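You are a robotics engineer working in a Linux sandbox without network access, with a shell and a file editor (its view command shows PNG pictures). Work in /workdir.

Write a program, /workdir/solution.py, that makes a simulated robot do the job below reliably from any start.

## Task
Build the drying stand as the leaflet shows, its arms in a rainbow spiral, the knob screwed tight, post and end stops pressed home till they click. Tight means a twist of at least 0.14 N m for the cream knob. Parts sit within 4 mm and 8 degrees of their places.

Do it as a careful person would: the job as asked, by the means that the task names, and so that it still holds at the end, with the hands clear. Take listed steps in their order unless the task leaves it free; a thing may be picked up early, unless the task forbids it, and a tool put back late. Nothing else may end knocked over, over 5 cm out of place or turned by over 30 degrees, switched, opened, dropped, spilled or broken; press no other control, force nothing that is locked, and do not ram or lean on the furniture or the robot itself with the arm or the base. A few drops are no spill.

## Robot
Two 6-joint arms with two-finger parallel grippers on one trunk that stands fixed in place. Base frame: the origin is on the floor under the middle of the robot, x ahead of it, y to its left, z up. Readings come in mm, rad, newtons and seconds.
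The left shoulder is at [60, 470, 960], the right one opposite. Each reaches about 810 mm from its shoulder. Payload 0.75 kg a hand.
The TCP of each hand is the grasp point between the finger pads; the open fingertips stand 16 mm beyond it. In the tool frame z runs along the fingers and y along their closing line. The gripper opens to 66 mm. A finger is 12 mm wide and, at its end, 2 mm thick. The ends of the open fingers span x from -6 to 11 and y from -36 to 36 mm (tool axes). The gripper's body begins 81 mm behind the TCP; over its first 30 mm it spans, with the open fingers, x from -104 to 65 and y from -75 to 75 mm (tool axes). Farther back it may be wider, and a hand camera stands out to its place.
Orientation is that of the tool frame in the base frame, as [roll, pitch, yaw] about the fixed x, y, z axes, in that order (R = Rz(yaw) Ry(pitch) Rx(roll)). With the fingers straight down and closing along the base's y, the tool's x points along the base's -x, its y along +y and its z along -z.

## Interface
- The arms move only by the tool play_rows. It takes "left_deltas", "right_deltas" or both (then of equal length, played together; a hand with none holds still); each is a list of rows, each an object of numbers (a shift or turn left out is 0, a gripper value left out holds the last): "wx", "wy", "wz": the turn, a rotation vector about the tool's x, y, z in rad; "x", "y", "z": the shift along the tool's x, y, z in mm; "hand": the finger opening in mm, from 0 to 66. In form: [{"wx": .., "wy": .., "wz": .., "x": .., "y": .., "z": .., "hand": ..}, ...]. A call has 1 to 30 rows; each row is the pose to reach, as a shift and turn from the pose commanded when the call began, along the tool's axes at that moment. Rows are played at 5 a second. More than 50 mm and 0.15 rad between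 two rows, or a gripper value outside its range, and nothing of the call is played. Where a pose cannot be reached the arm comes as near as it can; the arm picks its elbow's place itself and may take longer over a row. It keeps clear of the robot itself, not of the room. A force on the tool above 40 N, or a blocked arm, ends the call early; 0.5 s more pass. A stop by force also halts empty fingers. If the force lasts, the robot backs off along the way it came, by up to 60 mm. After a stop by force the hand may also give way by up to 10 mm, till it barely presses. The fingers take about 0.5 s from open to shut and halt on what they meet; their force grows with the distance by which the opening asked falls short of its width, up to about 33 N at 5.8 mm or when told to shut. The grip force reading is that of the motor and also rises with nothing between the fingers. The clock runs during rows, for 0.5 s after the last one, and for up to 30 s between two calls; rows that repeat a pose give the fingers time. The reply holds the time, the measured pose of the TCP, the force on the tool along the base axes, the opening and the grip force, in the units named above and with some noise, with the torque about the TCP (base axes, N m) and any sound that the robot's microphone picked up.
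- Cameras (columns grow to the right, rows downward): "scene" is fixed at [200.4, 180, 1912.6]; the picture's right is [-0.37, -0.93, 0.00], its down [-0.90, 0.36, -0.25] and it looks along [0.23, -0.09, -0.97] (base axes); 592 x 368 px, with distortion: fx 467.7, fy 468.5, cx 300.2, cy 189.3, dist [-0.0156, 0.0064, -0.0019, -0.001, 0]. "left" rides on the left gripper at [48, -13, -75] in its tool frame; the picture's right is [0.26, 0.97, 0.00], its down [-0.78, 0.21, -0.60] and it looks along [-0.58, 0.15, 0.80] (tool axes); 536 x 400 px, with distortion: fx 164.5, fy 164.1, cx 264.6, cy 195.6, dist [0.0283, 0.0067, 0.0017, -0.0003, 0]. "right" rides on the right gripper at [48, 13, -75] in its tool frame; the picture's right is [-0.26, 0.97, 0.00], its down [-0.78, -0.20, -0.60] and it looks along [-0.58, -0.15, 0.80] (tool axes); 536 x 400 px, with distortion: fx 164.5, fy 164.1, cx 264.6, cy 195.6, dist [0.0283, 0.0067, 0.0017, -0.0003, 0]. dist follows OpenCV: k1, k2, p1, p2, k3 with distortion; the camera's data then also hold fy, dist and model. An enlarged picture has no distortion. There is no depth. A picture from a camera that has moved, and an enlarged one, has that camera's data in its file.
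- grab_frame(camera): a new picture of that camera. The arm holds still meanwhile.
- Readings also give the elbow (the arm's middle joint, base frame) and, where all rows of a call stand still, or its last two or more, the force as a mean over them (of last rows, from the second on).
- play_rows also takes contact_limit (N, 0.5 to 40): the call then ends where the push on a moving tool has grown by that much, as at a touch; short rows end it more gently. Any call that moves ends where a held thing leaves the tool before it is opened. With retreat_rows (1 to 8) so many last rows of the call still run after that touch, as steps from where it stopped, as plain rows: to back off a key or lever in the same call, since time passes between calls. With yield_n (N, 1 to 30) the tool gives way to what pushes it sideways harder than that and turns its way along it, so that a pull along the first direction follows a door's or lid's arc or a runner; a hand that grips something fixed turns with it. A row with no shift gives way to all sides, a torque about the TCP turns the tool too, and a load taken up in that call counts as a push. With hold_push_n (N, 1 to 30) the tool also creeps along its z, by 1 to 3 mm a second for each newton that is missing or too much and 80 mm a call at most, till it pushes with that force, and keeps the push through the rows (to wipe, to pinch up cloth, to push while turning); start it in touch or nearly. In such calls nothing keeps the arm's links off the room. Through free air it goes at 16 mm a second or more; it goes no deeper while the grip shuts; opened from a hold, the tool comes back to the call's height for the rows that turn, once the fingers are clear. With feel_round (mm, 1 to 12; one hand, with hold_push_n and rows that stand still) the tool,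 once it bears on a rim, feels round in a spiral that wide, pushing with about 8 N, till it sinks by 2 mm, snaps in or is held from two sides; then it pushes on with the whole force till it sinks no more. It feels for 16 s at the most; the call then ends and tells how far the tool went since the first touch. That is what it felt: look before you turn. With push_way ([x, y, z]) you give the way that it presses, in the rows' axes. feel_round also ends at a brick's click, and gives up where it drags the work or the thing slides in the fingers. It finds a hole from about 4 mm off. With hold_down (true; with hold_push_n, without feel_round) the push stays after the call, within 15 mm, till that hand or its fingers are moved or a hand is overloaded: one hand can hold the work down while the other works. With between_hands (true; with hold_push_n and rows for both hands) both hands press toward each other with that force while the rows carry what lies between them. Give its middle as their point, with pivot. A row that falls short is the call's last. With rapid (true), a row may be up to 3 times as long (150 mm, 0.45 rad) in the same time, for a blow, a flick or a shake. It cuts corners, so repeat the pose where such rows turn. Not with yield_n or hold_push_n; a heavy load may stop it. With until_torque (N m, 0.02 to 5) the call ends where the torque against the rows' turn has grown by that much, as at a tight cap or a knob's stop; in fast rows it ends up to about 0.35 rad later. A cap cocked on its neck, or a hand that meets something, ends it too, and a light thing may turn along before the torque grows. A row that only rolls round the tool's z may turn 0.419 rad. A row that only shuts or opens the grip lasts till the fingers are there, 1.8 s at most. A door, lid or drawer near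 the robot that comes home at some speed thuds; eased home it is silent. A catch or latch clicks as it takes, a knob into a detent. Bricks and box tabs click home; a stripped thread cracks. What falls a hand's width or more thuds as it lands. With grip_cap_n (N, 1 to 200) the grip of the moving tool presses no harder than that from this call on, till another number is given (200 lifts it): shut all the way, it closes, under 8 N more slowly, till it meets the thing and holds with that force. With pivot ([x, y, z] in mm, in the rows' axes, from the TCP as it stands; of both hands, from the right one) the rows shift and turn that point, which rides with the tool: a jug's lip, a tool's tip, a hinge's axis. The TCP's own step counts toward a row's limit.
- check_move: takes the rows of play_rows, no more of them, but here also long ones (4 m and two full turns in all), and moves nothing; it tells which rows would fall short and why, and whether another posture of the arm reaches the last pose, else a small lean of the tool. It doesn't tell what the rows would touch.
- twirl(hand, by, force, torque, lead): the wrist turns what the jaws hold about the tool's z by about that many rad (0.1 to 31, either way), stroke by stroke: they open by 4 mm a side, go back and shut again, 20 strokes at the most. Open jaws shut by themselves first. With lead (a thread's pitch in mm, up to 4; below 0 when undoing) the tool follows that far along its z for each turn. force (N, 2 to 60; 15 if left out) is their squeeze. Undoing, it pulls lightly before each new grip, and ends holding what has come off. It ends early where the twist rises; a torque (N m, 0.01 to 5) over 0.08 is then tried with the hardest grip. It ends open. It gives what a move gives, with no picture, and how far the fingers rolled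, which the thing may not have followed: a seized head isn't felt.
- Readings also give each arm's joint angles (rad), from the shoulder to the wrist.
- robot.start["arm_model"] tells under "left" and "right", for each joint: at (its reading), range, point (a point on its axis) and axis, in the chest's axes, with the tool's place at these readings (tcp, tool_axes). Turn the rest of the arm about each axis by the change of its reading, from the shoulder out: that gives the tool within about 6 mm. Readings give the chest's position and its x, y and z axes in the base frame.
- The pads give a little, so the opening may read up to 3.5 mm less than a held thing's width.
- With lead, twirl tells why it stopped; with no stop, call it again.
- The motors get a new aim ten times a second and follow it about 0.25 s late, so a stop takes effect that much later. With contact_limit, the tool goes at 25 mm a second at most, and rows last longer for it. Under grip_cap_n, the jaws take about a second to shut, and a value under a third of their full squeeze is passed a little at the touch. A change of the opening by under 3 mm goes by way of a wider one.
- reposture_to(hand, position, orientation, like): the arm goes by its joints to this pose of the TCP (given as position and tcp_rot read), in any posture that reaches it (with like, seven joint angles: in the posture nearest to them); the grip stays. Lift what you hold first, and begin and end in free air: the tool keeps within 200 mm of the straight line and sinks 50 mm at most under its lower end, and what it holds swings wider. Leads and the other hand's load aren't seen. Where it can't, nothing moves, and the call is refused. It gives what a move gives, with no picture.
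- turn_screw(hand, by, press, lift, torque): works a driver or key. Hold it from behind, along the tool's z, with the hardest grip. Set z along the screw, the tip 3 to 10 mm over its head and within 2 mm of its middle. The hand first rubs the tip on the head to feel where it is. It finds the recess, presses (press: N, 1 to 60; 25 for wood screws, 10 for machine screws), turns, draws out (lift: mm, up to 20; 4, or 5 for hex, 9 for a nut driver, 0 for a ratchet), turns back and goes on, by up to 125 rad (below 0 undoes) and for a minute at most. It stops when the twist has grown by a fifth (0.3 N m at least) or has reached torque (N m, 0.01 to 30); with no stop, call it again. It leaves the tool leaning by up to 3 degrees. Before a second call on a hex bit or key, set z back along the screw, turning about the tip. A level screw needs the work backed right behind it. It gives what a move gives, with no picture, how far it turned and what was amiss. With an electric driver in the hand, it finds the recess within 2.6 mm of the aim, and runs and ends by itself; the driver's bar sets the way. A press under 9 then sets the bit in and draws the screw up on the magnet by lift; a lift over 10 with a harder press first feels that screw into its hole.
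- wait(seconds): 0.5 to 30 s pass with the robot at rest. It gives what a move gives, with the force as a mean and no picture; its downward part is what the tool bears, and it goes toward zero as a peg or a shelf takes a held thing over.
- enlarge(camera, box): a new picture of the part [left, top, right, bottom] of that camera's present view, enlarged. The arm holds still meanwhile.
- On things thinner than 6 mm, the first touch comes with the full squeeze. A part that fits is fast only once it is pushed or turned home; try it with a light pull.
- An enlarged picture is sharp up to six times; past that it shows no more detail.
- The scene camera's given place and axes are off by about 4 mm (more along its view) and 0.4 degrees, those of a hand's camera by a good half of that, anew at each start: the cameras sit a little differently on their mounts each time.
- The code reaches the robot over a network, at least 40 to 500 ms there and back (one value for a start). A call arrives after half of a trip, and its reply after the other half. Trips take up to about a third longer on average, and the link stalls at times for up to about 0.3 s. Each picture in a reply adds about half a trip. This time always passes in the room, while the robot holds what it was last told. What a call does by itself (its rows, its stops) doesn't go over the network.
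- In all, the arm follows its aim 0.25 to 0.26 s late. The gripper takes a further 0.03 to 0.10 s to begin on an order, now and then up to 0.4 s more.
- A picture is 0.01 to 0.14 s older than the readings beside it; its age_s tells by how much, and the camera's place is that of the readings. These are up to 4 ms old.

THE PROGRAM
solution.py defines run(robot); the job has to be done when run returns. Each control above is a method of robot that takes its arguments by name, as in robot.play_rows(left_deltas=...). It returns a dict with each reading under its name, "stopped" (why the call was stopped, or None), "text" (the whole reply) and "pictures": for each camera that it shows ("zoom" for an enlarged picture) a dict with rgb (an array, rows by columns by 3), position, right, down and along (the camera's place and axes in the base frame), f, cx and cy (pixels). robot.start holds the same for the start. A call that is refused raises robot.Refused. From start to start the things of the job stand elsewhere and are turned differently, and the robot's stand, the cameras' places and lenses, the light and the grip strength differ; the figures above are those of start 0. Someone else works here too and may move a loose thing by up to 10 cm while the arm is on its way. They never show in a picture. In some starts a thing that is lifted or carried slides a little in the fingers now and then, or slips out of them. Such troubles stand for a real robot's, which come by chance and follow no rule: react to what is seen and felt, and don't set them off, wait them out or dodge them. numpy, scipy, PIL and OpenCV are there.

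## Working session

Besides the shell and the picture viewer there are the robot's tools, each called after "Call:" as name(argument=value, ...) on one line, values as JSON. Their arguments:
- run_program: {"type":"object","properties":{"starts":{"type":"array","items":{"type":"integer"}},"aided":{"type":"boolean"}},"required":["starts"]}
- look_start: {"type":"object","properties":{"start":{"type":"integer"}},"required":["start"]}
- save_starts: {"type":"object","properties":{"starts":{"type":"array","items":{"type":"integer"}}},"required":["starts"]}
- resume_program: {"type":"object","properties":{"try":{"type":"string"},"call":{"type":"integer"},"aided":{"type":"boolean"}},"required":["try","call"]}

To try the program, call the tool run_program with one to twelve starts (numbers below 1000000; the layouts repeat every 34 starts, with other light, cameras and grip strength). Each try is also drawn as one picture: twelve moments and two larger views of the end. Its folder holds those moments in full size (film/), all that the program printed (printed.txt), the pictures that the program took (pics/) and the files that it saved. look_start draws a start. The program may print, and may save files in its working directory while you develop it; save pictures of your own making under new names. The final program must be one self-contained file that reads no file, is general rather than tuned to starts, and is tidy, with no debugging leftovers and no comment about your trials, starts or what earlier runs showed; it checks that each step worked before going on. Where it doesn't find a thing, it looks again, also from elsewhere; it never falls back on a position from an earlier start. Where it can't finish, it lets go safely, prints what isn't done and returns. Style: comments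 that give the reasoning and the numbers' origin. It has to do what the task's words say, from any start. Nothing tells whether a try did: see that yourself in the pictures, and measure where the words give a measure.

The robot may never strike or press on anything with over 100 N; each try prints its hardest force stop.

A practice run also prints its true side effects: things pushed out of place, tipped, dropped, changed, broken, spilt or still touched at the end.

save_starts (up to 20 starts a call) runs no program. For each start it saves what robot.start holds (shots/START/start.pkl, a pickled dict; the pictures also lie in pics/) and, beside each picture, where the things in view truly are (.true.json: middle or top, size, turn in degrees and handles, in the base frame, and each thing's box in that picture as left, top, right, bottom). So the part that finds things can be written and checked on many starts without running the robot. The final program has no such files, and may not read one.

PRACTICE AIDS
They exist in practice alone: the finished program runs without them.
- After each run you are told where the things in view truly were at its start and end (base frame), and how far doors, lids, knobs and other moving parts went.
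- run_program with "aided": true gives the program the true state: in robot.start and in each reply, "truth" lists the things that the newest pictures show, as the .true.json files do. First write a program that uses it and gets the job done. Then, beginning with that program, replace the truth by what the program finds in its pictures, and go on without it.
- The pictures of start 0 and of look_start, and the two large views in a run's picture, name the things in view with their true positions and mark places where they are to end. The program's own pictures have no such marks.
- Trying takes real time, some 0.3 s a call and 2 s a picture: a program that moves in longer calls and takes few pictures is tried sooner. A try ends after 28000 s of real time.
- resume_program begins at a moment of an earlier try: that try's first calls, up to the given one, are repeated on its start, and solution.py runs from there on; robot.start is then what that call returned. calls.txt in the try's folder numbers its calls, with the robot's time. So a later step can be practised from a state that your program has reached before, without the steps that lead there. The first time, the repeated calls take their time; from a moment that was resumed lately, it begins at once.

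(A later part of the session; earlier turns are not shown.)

```bash
cd /workdir; wc -l src/*.py; cat src/h_hand.py
```

```text
    80 src/a_geometry.py
   185 src/b_arm.py
   208 src/c_shapes.py
   161 src/d_views.py
    11 src/devlog.py
   158 src/e_finding.py
   221 src/f_world.py
   228 src/g_planning.py
   251 src/h_hand.py
   283 src/i_job.py
   458 src/j_stand.py
  2244 total
from g_planning import *

# ------------------------------------------------- moving, looking, holding
PARKED = shift(330, -560, 1050) @ pointing(-20 * DEG, 0)  # for the right hand
MIRROR = np.diag([1.0, -1, 1, 1])


class Hand(Planner):
    def __init__(self, robot, side, world):
        super().__init__(robot, side, world)
        self.wide = View(robot.start["pictures"][side], self)

    def own(self, pose):
        """A pose for the right hand, mirrored if this is the left."""
        return pose if self.side == "right" else MIRROR @ pose @ MIRROR

    def move(self, path, opening=None, free=True, **options):
        if not np.isfinite(path).all():
            raise Trouble("a pose is out of reach")
        moved = np.abs(path[-1] - self.q) > 3 * FRICTION
        stopped = self.follow(path, opening, **options)
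        note("   move", self.side, len(path), (path[-1] - self.q) * 1000, "bias", self.bias * 1000, self.force)  # dev
        self.checked(stopped)
        if free:
            self.bias += 0.4 * moved * np.clip(path[-1] - self.q, -0.03, 0.03)

    def travel(self, goal, opening=None):
        """Go to these readings by a free way, halting at its corners so as not to cut them."""
        if not np.isfinite(goal).all():
            raise Trouble("a pose is out of reach")
        corners = self.route(goal, max(self.opening, opening or 0))
        self.move(np.concatenate([[*between(a, b, 0.7 if self.load else 0.9), b]
                                  for a, b in itertools.pairwise([self.q, *corners])]), opening)

    def glide(self, pose, step=10, **options):
        """Go to a tool pose in a straight line, step mm a row."""
        now = self.tool()
        way = untwist(inv(now) @ pose)
        rows = int(max(np.linalg.norm(way[:3]) / step, np.linalg.norm(way[3:]) / 0.08)) + 1
        self.move(self.solve(np.array([now @ twist(way * (k + 1) / rows) for k in range(rows)])), **options)

    def nudge(self, way, point):
        """Shift a point of the tool by a few mm with the three big joints. They move in jerks of
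        1 to 2 mm, so the aims go 80 % of the way; a joint that is to stay is eased. The wrist
        jerks by 3 mm and is left alone."""
        step = np.linalg.solve(jacobian(self.q, point)[:3, :3], way)
        sense, lag = np.sign(step) * (np.abs(step) > 0.0009), (self.aim - self.rest(self.q))[:3]
        lead = np.where(sense == 0, 0.7 * lag, sense * np.maximum(0.8 * FRICTION[:3], sense * lag) + 0.8 * step)
        self.checked(self.play([self.aim + np.r_[lead - lag, 0, 0, 0]] * 2))

    def settle(self, pose, point, tolerance):
        """Bring a point of the tool to where this pose has it."""
        for _ in range(7):
            miss = (carry(pose, point) - carry(self.tool(), point))[0]
            note("   settle", miss)  # dev
            if np.hypot(*miss[:2]) < tolerance and abs(miss[2]) < max(tolerance, 1.3):
                return
            self.nudge(np.clip(miss, -6, 6), point)

    def overreach(self, point):
        """How far (mm) the aim lies beyond the tool, friction apart: it presses with some 1.5 N a mm."""
        lag = self.aim - self.rest(self.q)
        return jacobian(self.q, point)[:3] @ (lag - np.clip(lag, -FRICTION, FRICTION))

    def checked(self, stopped):
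        part = self.load
        if part and (self.opening < WIDTHS[part.kind] / 2 - 1 or "left the tool" in (stopped or "")):
            self.load, part.state, part.pose = None, "lost", self.tool() @ self.grip
            raise Trouble(f"the {part.name} slipped from the fingers")
        if stopped:
            raise Trouble(f"the {self.side} hand was stopped: {stopped}")

    def fingers(self, opening, force=200):
        """Open or shut the fingers; with a limit on their force they take a second."""
        self.play([self.aim] * (3 if force == 200 else 6), opening, grip_cap_n=force)

    def push(self, force):
        """Press down with this force, of which the joints' friction keeps back some 4 N."""
        aim = self.rest(self.q) + self.lag(self.q, -force * UP, TIP)
        self.checked(self.play([np.r_[aim[:5], self.aim[5]]] * 2))

    def back_off(self):
        """Get away from whatever a failed step has left the hand close to."""
        try:
            if self.load and self.load.kind == "foot":
                return self.let_go("loose")
            if self.shut and not self.load and self.opening > 1.5:  # they are on something that is to stay
                self.fingers(min(self.opening + 16, 66))
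            if self.room(self.q, self.opening, self.world.others(), self.outline())[0] < 20 or self.tool()[2, 3] < 790:
                self.glide(shift(z=30) @ self.tool() if self.load else self.tool() @ shift(z=-40), 8)
        except (Trouble, self.robot.Refused):
            self.play([self.rest(self.q)])

    def park(self):
        self.travel(self.solve(self.own(PARKED)), 0)

    def picture(self, points=None):
        """A picture enlarged round these points, or of the whole view."""
        return View(self.snap(None if points is None else self.box_round(points)), self)

    def box_round(self, points):
        pixels, size = self.wide.pixels(carry(inv(self.tool() @ self.lens()), points)), self.wide.size
        low, high = np.clip(pixels.min(0), 0, size), np.clip(pixels.max(0), 0, size)
        half = size / 2 * np.clip(((high - low) / size).max(), 1 / 6, 0.9)
        middle = np.clip((low + high) / 2, half, size - half)
        return np.r_[middle - half, middle + half].round().astype(int).tolist()

    def snap(self, box=None):
        reply = self.robot.enlarge(camera=self.side, box=box) if box else self.robot.grab_frame(camera=self.side)
        self.listen(reply)
        return reply["pictures"]["zoom" if box else self.side]

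    def sees(self, tool, points):
        """Would the camera see these points from this tool pose, past the fingers and their load?"""
        camera = tool @ self.lens()
        near = carry(inv(camera), points)
        screens = [(fingers_shape(self.opening), tool)] + ([(self.load.shape, tool @ self.grip)] if self.load else [])
        return (self.wide.within(self.wide.pixels(near), 8).all() and near[:, 2].min() > 15
                and not any(shape.hides(carry(inv(pose), points), (inv(pose) @ camera)[:3, 3]).any() for shape, pose in screens))

    def look_round(self, place, distance, count=3):
        """Pictures of a place's surroundings from several sides."""
        views = []
        for q in self.vantages(place, distance, count):
            self.travel(q, None if self.load else 0)
            views += [self.picture(), self.picture(ball(place, 0.5 * distance))]
        return views

    def look_at(self, part, views, search=3.0):
        """Take one more picture of a part that is not held, and fit its pose to all of them."""
        views.append(self.picture(ball(part.middle, part.shape.radius + 2 * search + 2)))
        tip = 1 / part.shape.radius
        motion, share, last = refine(views, [(part.shape, part.pose)], shift(*part.middle),
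                                     [4, 4, 2, 0.01 + tip / 4, 0.01 + tip / 4, 0.06],
                                     np.array([1, 1, 0.5, 0.003, 0.003, 0.01]) * search,
                                     self.world.others(part, around=part.middle))
        note("  look_at", part.name, share, last, carry(motion, part.middle)[0] - part.middle, untwist(motion)[3:] / DEG)  # dev
        note.picture(views[-1], [(part.shape, motion @ part.pose)], part.name)  # dev
        if last < SEEN:  # pictures from unlike postures may disagree by 2 mm, so the last is also tried alone
            last = refine(views[-1:], [(part.shape, motion @ part.pose)], shift(*part.middle), [2, 2, 2, 0.02, 0.02, 0.03],
                          [1, 1, 1, 0.003, 0.003, 0.01], self.world.others(part, around=part.middle))[1]
            note("  alone", last)  # dev
        if last < SEEN:
            part.state = "lost"
            raise Trouble(f"the {part.name} is not where it was")
        part.pose = motion @ part.pose

    def close_in(self, part, grasp, opening, tolerance=1.5):
        """Bring the open fingers round a part, looking at it again and again on the way in."""
        views = []
        self.travel(self.solve(part.pose @ grasp @ shift(z=-STAND_OFF)), opening)
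        self.look_at(part, views)
        self.glide(part.pose @ grasp @ shift(z=-28))
        self.look_at(part, views, 1.5)
        self.glide(part.pose @ grasp, 6, free=False)
        self.settle(part.pose @ grasp, TIP, tolerance)
        self.look_at(part, views, 1.0)

    def grab(self, part, grasp):
        width = WIDTHS[part.kind]
        self.close_in(part, grasp, width + 20, 3 if part.kind == "foot" else 1.5)
        self.fingers(0)
        note("  closed", self.opening)  # dev
        if not width - 5 < self.opening < width + 3 or self.opening < 0.3:
            self.fingers(width + 20)
            raise Trouble(f"the fingers missed the {part.name}")
        self.load, part.state, self.grip = part, "held", inv(self.tool()) @ part.pose
        if part.kind == "arm":  # the pads have set its bar square
            self.grip = self.grip @ shift(z=8) @ turn(0, np.arctan(self.grip[1, 2] / self.grip[1, 1])) @ shift(z=-8)
            grasp = shift(grasp[0, 3])
        self.grip[1, 3] -= (self.grip @ grasp)[1, 3]  # the fingers have centred it

    def take(self, part, grasp):
        self.grab(part, grasp)
        self.glide(self.raised(self.tool(), LIFT), 8)
        self.check_hold()

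    def drag(self, goal):
        """Slide the held foot straight to the goal. That takes some 12 N. The aim leads by half of
        it, as the foot slips on in jerks; what is still missing then is added."""
        now = self.tool() @ self.grip
        way, angle = goal[:3, 3] - now[:3, 3], wrap(heading(goal) - heading(now))
        length = np.hypot(*way[:2]) + 1e-6
        shares = np.linspace(0, 1, int(max(length / 10, abs(angle) / 0.04)) + 2)
        path = self.solve(shift(*np.outer(way, shares)) @ shift(*now[:3, 3]) @ turn(2, angle * shares)
                          @ shift(*-now[:3, 3]) @ self.tool())
        self.move(path + self.lag(path, np.r_[way[:2] / length * 6, 3], TIP), free=False)
        missing = (goal - self.tool() @ self.grip)[:2, 3] @ way[:2] / length
        note("   drag", way, angle / DEG, self.force, self.opening, missing)  # dev
        if missing > 6:
            more = self.solve(shift(*way / length * min(missing, 25)) @ self.tool()) - self.q
            self.play(self.aim + np.outer([0.3, 0.6, 0.9, 0.9], np.nan_to_num(more)))
        self.play([self.rest(self.q)] * 2)

    def read_socket(self, foot):
        """Find how the foot's hexagon is turned, from a close picture of it."""
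        middle = carry(foot.pose, [0, 0, BOSS_HEIGHT])[0]
        view = self.picture(ball(middle, 24))
        fits = []
        for pose in foot.pose @ turn(2, np.arange(-24, 25, 12) * DEG):
            motion, share, _ = refine([view], [(SHAPES["socket"], pose)], shift(*middle), [2, 2, 0.5, 1e-3, 1e-3, 0.2],
                                      [1, 1, 0.2, 0, 0, 0.08])
            fits.append((share, motion @ pose))
        share, pose = max(fits, key=lambda f: f[0])
        note("  socket", [(round(s, 2), round(heading(p) / DEG, 1)) for s, p in fits])  # dev
        note.picture(view, [(SHAPES["socket"], pose)], "socket")  # dev
        foot.pose = foot.pose @ turn(2, heading(inv(foot.pose) @ pose))

    def check_hold(self):
        """See how the part sits in the fingers. It may have slid or swung between the pads."""
        part, tool = self.load, self.tool()
        view = self.picture(ball(carry(tool @ self.grip, part.shape.edges[::9, :3]), 8))
        slips = [FLAT, *(shift(*TIP) @ twist([x, 0, z, 0, swing * DEG, 0]) @ shift(*-TIP)
                         for x, z, swing in ((0, 4, 0), (-4, 0, 0), (4, 0, 0), (0, 0, -10), (0, 0, 10), (0, 8, 0)))]
        motion, share, _ = best_of([view], [(part.shape, tool @ self.grip)], tool @ slips @ inv(tool), tool @ shift(*TIP),
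                                   [2, 1.5, 2, 0.02, 0.06, 0.02], [1.5, 1.5, 1.5, 0.01, 0.03, 0.01],
                                   self.world.others(around=tool[:3, 3]))
        note("  hold", part.name, share, untwist(inv(tool) @ motion @ tool) / [1, 1, 1, DEG, DEG, DEG], self.opening)  # dev
        note.picture(view, [(part.shape, motion @ tool @ self.grip)], "hold")  # dev
        if share > SEEN:
            self.grip = inv(tool) @ motion @ tool @ self.grip
        part.pose = tool @ self.grip

    def let_go(self, state):
        """Ease off, open the fingers and draw them back."""
        part = self.load
        part.pose, part.state, self.load = self.tool() @ self.grip, state, None
        self.fingers(WIDTHS[part.kind] + 14)
        self.glide(self.tool() @ shift(z=-40), 8)

    def put(self, goals, cost=0.0):
        """Set the held part down on the table in one of these poses."""
        part = self.load
        plan = self.plan(part, goals, LIFT, cost=cost)
        if not plan:
            raise Trouble(f"no place is in reach for the {part.name}")
        self.travel(self.solve(shift(z=LIFT) @ plan[2] @ inv(self.grip)))
        self.check_hold()
        self.glide(shift(z=7) @ plan[2] @ inv(self.grip))
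        self.glide(shift(z=-2) @ plan[2] @ inv(self.grip), 3, free=False)
        self.let_go("loose")
        part.pose = plan[2]
        self.look_at(part, [])


TIP = np.array([0.0, 0.0, 10.0])  # the middle of the pads


def ball(points, radius):
    """Points that span the room within radius of the given ones."""
    return (np.atleast_2d(points)[:, None] + radius * np.r_[np.eye(3), -np.eye(3)]).reshape(-1, 3)
```

```bash
cd /workdir; cat src/i_job.py
```

```text
from h_hand import *

# ----------------------------------------------------------------- the job
# Poses of the right hand from which its half of the table is seen from many sides:
# x, y, z in mm, and bearing, tilt and roll in degrees.
LOOKOUTS = [(380, -560, 940, 0, 15, 0), (520, -520, 900, 70, 15, -40), (560, -300, 910, 20, 20, -120),
            (420, -300, 880, -40, 20, -30), (400, -200, 1030, 30, 10, 0), (300, -240, 950, 70, 15, 70),
            (460, -130, 900, -10, 25, 70), (520, -80, 880, 50, 35, 0), (320, -40, 900, 100, 15, 20)]
# Places in the mat's frame round which a part is looked for that the sweep has missed.
SEARCH_PLACES = [(150, 130, 0), (130, 380, 0), (150, -130, 0), (100, -380, 0), (-80, -150, 0), (-80, 250, 0), (0, -620, 0)]
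SITE_DISTANCE = 410  # from the right shoulder: there the hand can come down on all six pegs
OVERHANG = 200  # from the post: the stand's arms, and room for the hand beside them
SOCKET_DEPTH = 24.5
HOVER = 25  # mm over its entry from which a part is aimed
# The leaflet's order, and each part's pose over the foot's underside.
ARM_PLACES = [shift(z=103 + HUB_HEIGHT * k) @ turn(2, 60 * DEG * k) for k in range(6)]
PLACES = {"foot": FLAT, "post": shift(z=BOSS_HEIGHT - SOCKET_DEPTH), "dish": shift(z=BOSS_HEIGHT), "sleeve": shift(z=43),
          **dict(zip(HUES, ARM_PLACES)), "collar": shift(z=211), "knob": shift(z=220),
          **{stop: arm @ shift(ARM_LENGTH, 0, PAD_HEIGHT) for stop, arm in zip(STOPS, ARM_PLACES)}}
# Where the next part first meets one that others are put on.
SPIKES = {"foot": shift(z=BOSS_HEIGHT), "post": shift(z=POST_LENGTH), "arm": shift(ARM_LENGTH, 0, PEG_TOP)}
ALIKE = {"foot": SIXTHS, "post": SIXTHS, "arm": [FLAT]}  # turns that make no difference; others are round


class Job:
    def __init__(self, robot):
        self.robot, self.world = robot, World()
        self.parts, self.site, self.kept_free = self.world.parts, None, []
        self.right, self.left = self.hands = [Hand(robot, side, self.world) for side in ("right", "left")]
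        self.sounds = self.left.sounds = self.right.sounds
        self.mishaps = Trouble, robot.Refused, ValueError  # the last from a fit or plan with nothing to go on

    def survey(self):
        """Both hands sweep the table, the left in reverse order so that they don't meet."""
        shots = []
        for stations in zip(LOOKOUTS, LOOKOUTS[::-1]):
            goals = [hand.rest(hand.solve(hand.own(shift(*s[:3]) @ pointing(*np.multiply(s[3:], DEG)))))
                     for hand, s in zip(self.hands, stations)]
            if not shots:
                for hand, goal in zip(self.hands, goals):
                    hand.reposture(goal)
            count = max(len(between(hand.aim, goal, 0.8)) for hand, goal in zip(self.hands, goals))
            reply = self.robot.play_rows(**{
                hand.side + "_deltas": hand.rows([*np.linspace(hand.aim, goal, count + 1)[1:], goal, goal], 0)
                for hand, goal in zip(self.hands, goals)})
            for hand, goal in zip(self.hands, goals):
                hand.played(reply, goal)
                # The half of the picture that the fingers leave free is also taken enlarged.
                pictures = [hand.snap(box) for box in (None, [28, 0, 284, 191], [252, 0, 508, 191])]
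                shots.append((hand, pictures, inv(hand.as_read) @ camera_pose(pictures[0])))
        for hand in self.hands:
            # The tool's angles are read in steps of 0.1 degrees; a mean gives the camera's mount more finely.
            mounts = np.array([mount for owner, _, mount in shots if owner is hand])
            note("mount", untwist(inv(hand.mount) @ mounts).mean(0) * [1, 1, 1, 1e3, 1e3, 1e3], untwist(inv(hand.mount) @ mounts).std(0) * [1, 1, 1, 1e3, 1e3, 1e3])  # dev
            hand.mount = hand.mount @ twist(untwist(inv(hand.mount) @ mounts).mean(0))
        views = [View(picture, hand) for hand, pictures, _ in shots for picture in pictures]
        note.save("survey", views)  # dev
        self.world.take_stock(self.hands, views)

    def lane(self):
        """The corners of a way for the foot to the bare table right of the mat, and the parts in that way."""
        foot, mat = self.parts["foot"], self.world.mat

        def on_mat(xs, ys):
            return carry(mat, np.reshape([(x, y, 0) for x in xs for y in ys], (-1, 3)))

        sites = on_mat(range(-100, 200, 20), range(-620, -540, 25)) if self.site is None else self.site[None, :3, 3]
        reach = np.linalg.norm(sites[:, :2] - SHOULDER["right"][:2], axis=1)
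        sites, reach = sites[abs(reach - SITE_DISTANCE) < 55], reach[abs(reach - SITE_DISTANCE) < 55]
        here = carry(inv(mat), foot.pose[:3, 3])[0]
        firsts = np.r_[foot.pose[None, :3, 3], on_mat(range(-100, 101, 10), np.arange(-160, here[1], 40))]
        seconds = on_mat(range(-100, 101, 10), [-400]) if here[1] > -380 else foot.pose[None, :3, 3]
        things = [p for p in self.parts.values() if p is not foot and p.state == "loose"]

        def leg(a, b):
            """For each pair of ends: the length, and each thing's distance from the foot's rim."""
            a, b = a[:, None, None], b[None, :, None]
            points = (a + np.linspace(0, 1, 25)[:, None] * (b - a)) * [1, 1, 0] + [0, 0, MAT_TOP + 3]
            gaps = [p.shape.distance(carry(inv(p.pose), points)).min(-1) - 70 for p in things]
            return np.linalg.norm(b - a, axis=-1)[..., 0], np.stack(gaps, -1)

        (one, gap1), (two, gap2), (three, gap3) = leg(foot.pose[None, :3, 3], firsts), leg(firsts, seconds), leg(seconds, sites)
        gaps = np.minimum(np.minimum(gap1[0, :, None], gap2)[:, :, None], gap3)
        crowding = sum(np.maximum(1 - p.shape.distance(carry(inv(p.pose), sites)) / OVERHANG, 0) for p in things)
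        fixed = np.array([p.kind in ("cradle", "post") for p in things])
        trouble = np.where(gaps < np.where(fixed, 8, 12), np.where(fixed, 50, 1), np.maximum(25 - gaps, 0) / 40)
        costs = (trouble.sum(-1) + ((one[0, :, None] + two)[:, :, None] + three) / 500
                 + ((reach - SITE_DISTANCE) / 60) ** 2 / 2 + 2 * crowding)
        i, j, k = np.unravel_index(costs.argmin(), costs.shape)
        self.site = shift(*sites[k, :2], TABLE_TOP)
        return (np.array([foot.pose[:3, 3], firsts[i], seconds[j], sites[k]]),
                [p for p, gap, stays in zip(things, gaps[i, j, k], fixed) if gap < 12 and not stays])

    def base_of(self, part):
        """The part that this one is put on."""
        if part.kind == "stop":
            return self.parts[list(HUES)[STOPS.index(part.name)]]
        return self.parts["foot" if part.kind == "post" else "post"]

    def seats(self, part):
        """The poses that the part may have in the stand, and the height from which it is aimed."""
        base = self.base_of(part)
        foot = base.pose @ inv(PLACES[base.name]) if base.state == "fitted" else self.site
        entry = (foot @ PLACES[base.name] @ SPIKES[base.kind])[2, 3]
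        seat = foot @ PLACES[part.name]
        return seat @ np.array(ALIKE.get(part.kind, AROUND)), entry - seat[2, 3] + HOVER

    def free_spots(self, part):
        """Poses on the mat or right of it in which the part would lie as usual, with room for the fingers."""
        x, y = np.meshgrid(np.arange(-170, 300, 20), np.arange(-690, 200, 20))
        turns = AROUND[::2] if part.kind in ("arm", "post") else [FLAT]
        places = carry(self.world.mat, np.c_[x.ravel(), y.ravel(), 0 * x.ravel()])
        places = places[np.linalg.norm(places[:, :2] - SHOULDER["right"][:2], axis=1) < 720]
        spots = shift(*places[:, :2].T, self.world.floor(*places[:, :2].T))
        spots = (spots[:, None] @ turns @ RESTS[part.kind][0][0]).reshape(-1, 4, 4)
        points = carry(spots, part.shape.edges[::len(part.shape.edges) // 40, :3])
        things = [*self.world.others(part), (Scenery(), self.world.mat), *self.kept_free]
        gap = np.min([shape.distance(carry(inv(pose), points)).min(1) for shape, pose in things], axis=0)
        inside, (x, y, _) = self.world.inside_mat(points[..., 0], points[..., 1]), carry(inv(self.world.mat), points).T
        on_table = (inside.max(1) < -8) & (y.max(0) < -430) & (y.min(0) > -715) & (x.min(0) > -165)
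        keep = (gap > 14) & ((inside.min(1) > 3) | on_table)
        from_site = np.linalg.norm(points[keep, :, :2] - self.site[:2, 3], axis=2).mean(1)
        return spots[keep], np.maximum(1 - (gap[keep] - 14) / 25, 0) / 2 + np.maximum(1 - from_site / OVERHANG, 0) * 3

    def relay(self, part, goals, rise):
        """A hand and a spot to which it can bring the part, such that the right hand can go on from there."""
        spots, costs = self.free_spots(part)
        costs = costs + self.right.ease(part, spots, goals, rise)
        best = None
        for hand in self.hands:
            reach = np.linalg.norm(spots[:, :2, 3] - SHOULDER[hand.side][:2], axis=1)
            first = np.argsort(costs + (np.maximum(reach - 520, 0) / 80) ** 2)[:40]
            turns = [FLAT] if part.kind in ("arm", "post") else AROUND[::2]
            tried, weights = (spots[first, None] @ turns).reshape(-1, 4, 4), np.repeat(costs[first], len(turns))
            for _ in range(5):
                plan = hand.plan(part, tried, LIFT, cost=weights, seating=False)
                if not plan or best and plan[0] > best[1][0]:
                    break
                if self.right.plan(part, goals, rise, start=plan[2]):
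                    best = hand, plan, tried, weights
                    break
                weights[np.linalg.norm(tried[:, :3, 3] - plan[2][:3, 3], axis=1) < 10] = np.inf
        return best

    def fetch(self, part):
        """Get the part into the right hand, held so that it can be brought to its seat."""
        goals, rise = self.seats(part)
        if self.right.load is part and self.right.plan(part, goals, rise):
            return
        for _ in range(3):
            self.ready(part)
            plan = self.right.plan(part, goals, rise)
            relay = None if plan and plan[0] < 4 else self.relay(part, goals, rise)
            note("fetch", part.name, plan and plan[0], relay and (relay[0].side, round(relay[1][0], 1)))  # dev
            if plan and (not relay or plan[0] < relay[1][0] + 2):
                self.call(self.right)
                return self.right.take(part, plan[1])
            if not relay:
                break
            self.shift_part(part, *relay)
        raise Trouble(f"the {part.name} is out of reach")

    def shift_part(self, part, hand, plan, spots, costs):
        self.call(hand)
        hand.take(part, plan[1])
        hand.put(spots, costs)

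    def set_aside(self, part):
        relay = self.relay(part, *self.seats(part))
        if not relay:
            raise Trouble(f"no place is free for the {part.name}")
        self.shift_part(part, *relay)

    def clear_site(self):
        """Move the parts away that the growing stand would bar the hand from."""
        stand = []
        for part in map(self.parts.get, list(PLACES)[1:]):
            goals, rise = self.seats(part)
            if part.state == "loose" and np.linalg.norm(part.middle[:2] - self.site[:2, 3]) < OVERHANG + 60:
                plan = self.right.plan(part, goals, rise, more=stand)
                if not plan or plan[0] > 3:
                    self.set_aside(part)
            stand += [(part.shape, goals[0])] * (part.kind == "arm" or part.kind == "post")

    def call(self, hand):
        """Let this hand have the table to itself."""
        for other in self.hands:
            if other is not hand and np.abs(other.q - other.solve(other.own(PARKED))).max() > 0.1:
                other.park()

    def slide_foot(self, corners):
        """One leg of the foot's way, as long as one grip allows; by the right hand if it can."""
        foot = self.parts["foot"]
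        way = next((c - corners[0] for c in corners[1:] if np.hypot(*(c - corners[0])[:2]) > 25), corners[-1] - corners[0])
        length = np.hypot(*way[:2]) + 1e-6
        for limit, hand, share in itertools.product((2.5, 6), self.hands, (1, 0.7, 0.45, 0.25)):
            place = corners[0] + way * min(1, 300 / length) * share
            place[2] = self.world.floor(*place[:2])
            turns = np.arange(-60, 61, 15) * DEG
            goals = shift(*place) @ turn(2, heading(foot.pose) + turns)
            plan = hand.plan(foot, goals, 0, cost=(turns / (70 * DEG)) ** 2)
            if plan and plan[0] < limit:
                note("slide", hand.side, plan[0], corners[0], place)  # dev
                self.call(hand)
                hand.grab(foot, plan[1])
                hand.drag(plan[2])
                hand.let_go("loose")
                foot.pose = shift(*foot.pose[:2, 3], self.world.floor(*foot.pose[:2, 3])) @ turn(2, heading(foot.pose))
                hand.look_at(foot, [], 4)
                return hand.read_socket(foot)
        raise Trouble("the foot is out of reach")

    def place_foot(self):
        """The foot is too heavy to carry and stands too far off to build on it, so it is slid."""
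        foot = self.parts["foot"]
        for _ in range(20):
            self.ready(*(p for p in self.parts.values() if p.pose is not None or p is foot))
            corners, in_lane = self.lane()
            note("lane", corners[:, :2], [p.name for p in in_lane])  # dev
            lane = Shape().block(95, 50, corners[-1, :2])
            for a, b in itertools.pairwise(corners[:, :2]):
                lane.block(80, 50, a, b)
            self.kept_free = [(lane, shift(z=TABLE_TOP))]
            off = inv(self.site) @ foot.pose
            if in_lane:
                self.set_aside(in_lane[0])
            elif np.hypot(*off[:2, 3]) > 25:
                self.slide_foot(corners)
            else:
                self.site, foot.state = foot.pose, "fitted"
                self.kept_free = [(Shape().block(OVERHANG, 50), foot.pose)]
                return self.clear_site()

        raise Trouble("the foot doesn't get to its place")

    def ready(self, *parts):
        """Empty both hands, and find these parts if they are lost."""
        for hand in self.hands:
            if hand.load:
                hand.put(*self.spots_for(hand, hand.load))
        for part in parts:
            if part.state == "lost":
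                self.look_for(part)

    def spots_for(self, hand, part):
        spots, costs = self.free_spots(part)
        first = np.argsort(costs + np.linalg.norm(spots[:, :2, 3] - hand.tool()[:2, 3], axis=1) / 200)[:150]
        turns = [FLAT] if part.kind in ("arm", "post") else AROUND[::2]
        return (spots[first, None] @ turns).reshape(-1, 4, 4), np.repeat(costs[first], len(turns))

    def look_for(self, part):
        """Look for a part round where it was last seen, and then all over the table."""
        places = [(place, 270) for place in carry(self.world.mat, SEARCH_PLACES)]
        if part.pose is not None:
            last = np.r_[part.middle[:2], MAT_TOP]
            places = [(last, 200), (last, 320), *sorted(places, key=lambda p: np.linalg.norm(p[0] - last))]
        cradle, views = self.parts["cradle"], []
        for place, distance in places:
            hand = self.left if place[1] > 30 else self.right
            self.call(hand)
            views = views[-12:] + hand.look_round(place, distance)
            note.save("search", views)  # dev
            region = place[:2] - 1.2 * distance, place[:2] + 1.2 * distance
            if part.kind == "post":  # it may have gone along with its cradle
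                state, cradle.state = cradle.state, "lost"
                self.world.search(views, ["cradle"], region)
                cradle.state = state if cradle.state == "lost" else "loose"
            self.world.search(views, [part.kind], region)
            if part.state != "lost":
                return
        raise Trouble(f"the {part.name} is nowhere to be seen")

    def persist(self, step, *arguments):
        """Try a step till it works; each try begins from what is then known."""
        for _ in range(6):
            try:
                return step(*arguments)
            except self.mishaps as why:
                note("TROUBLE", why if isinstance(why, Trouble) else __import__("traceback").format_exc())  # dev
                last = why
                for hand in self.hands:
                    hand.back_off()
        raise Trouble(last)
```

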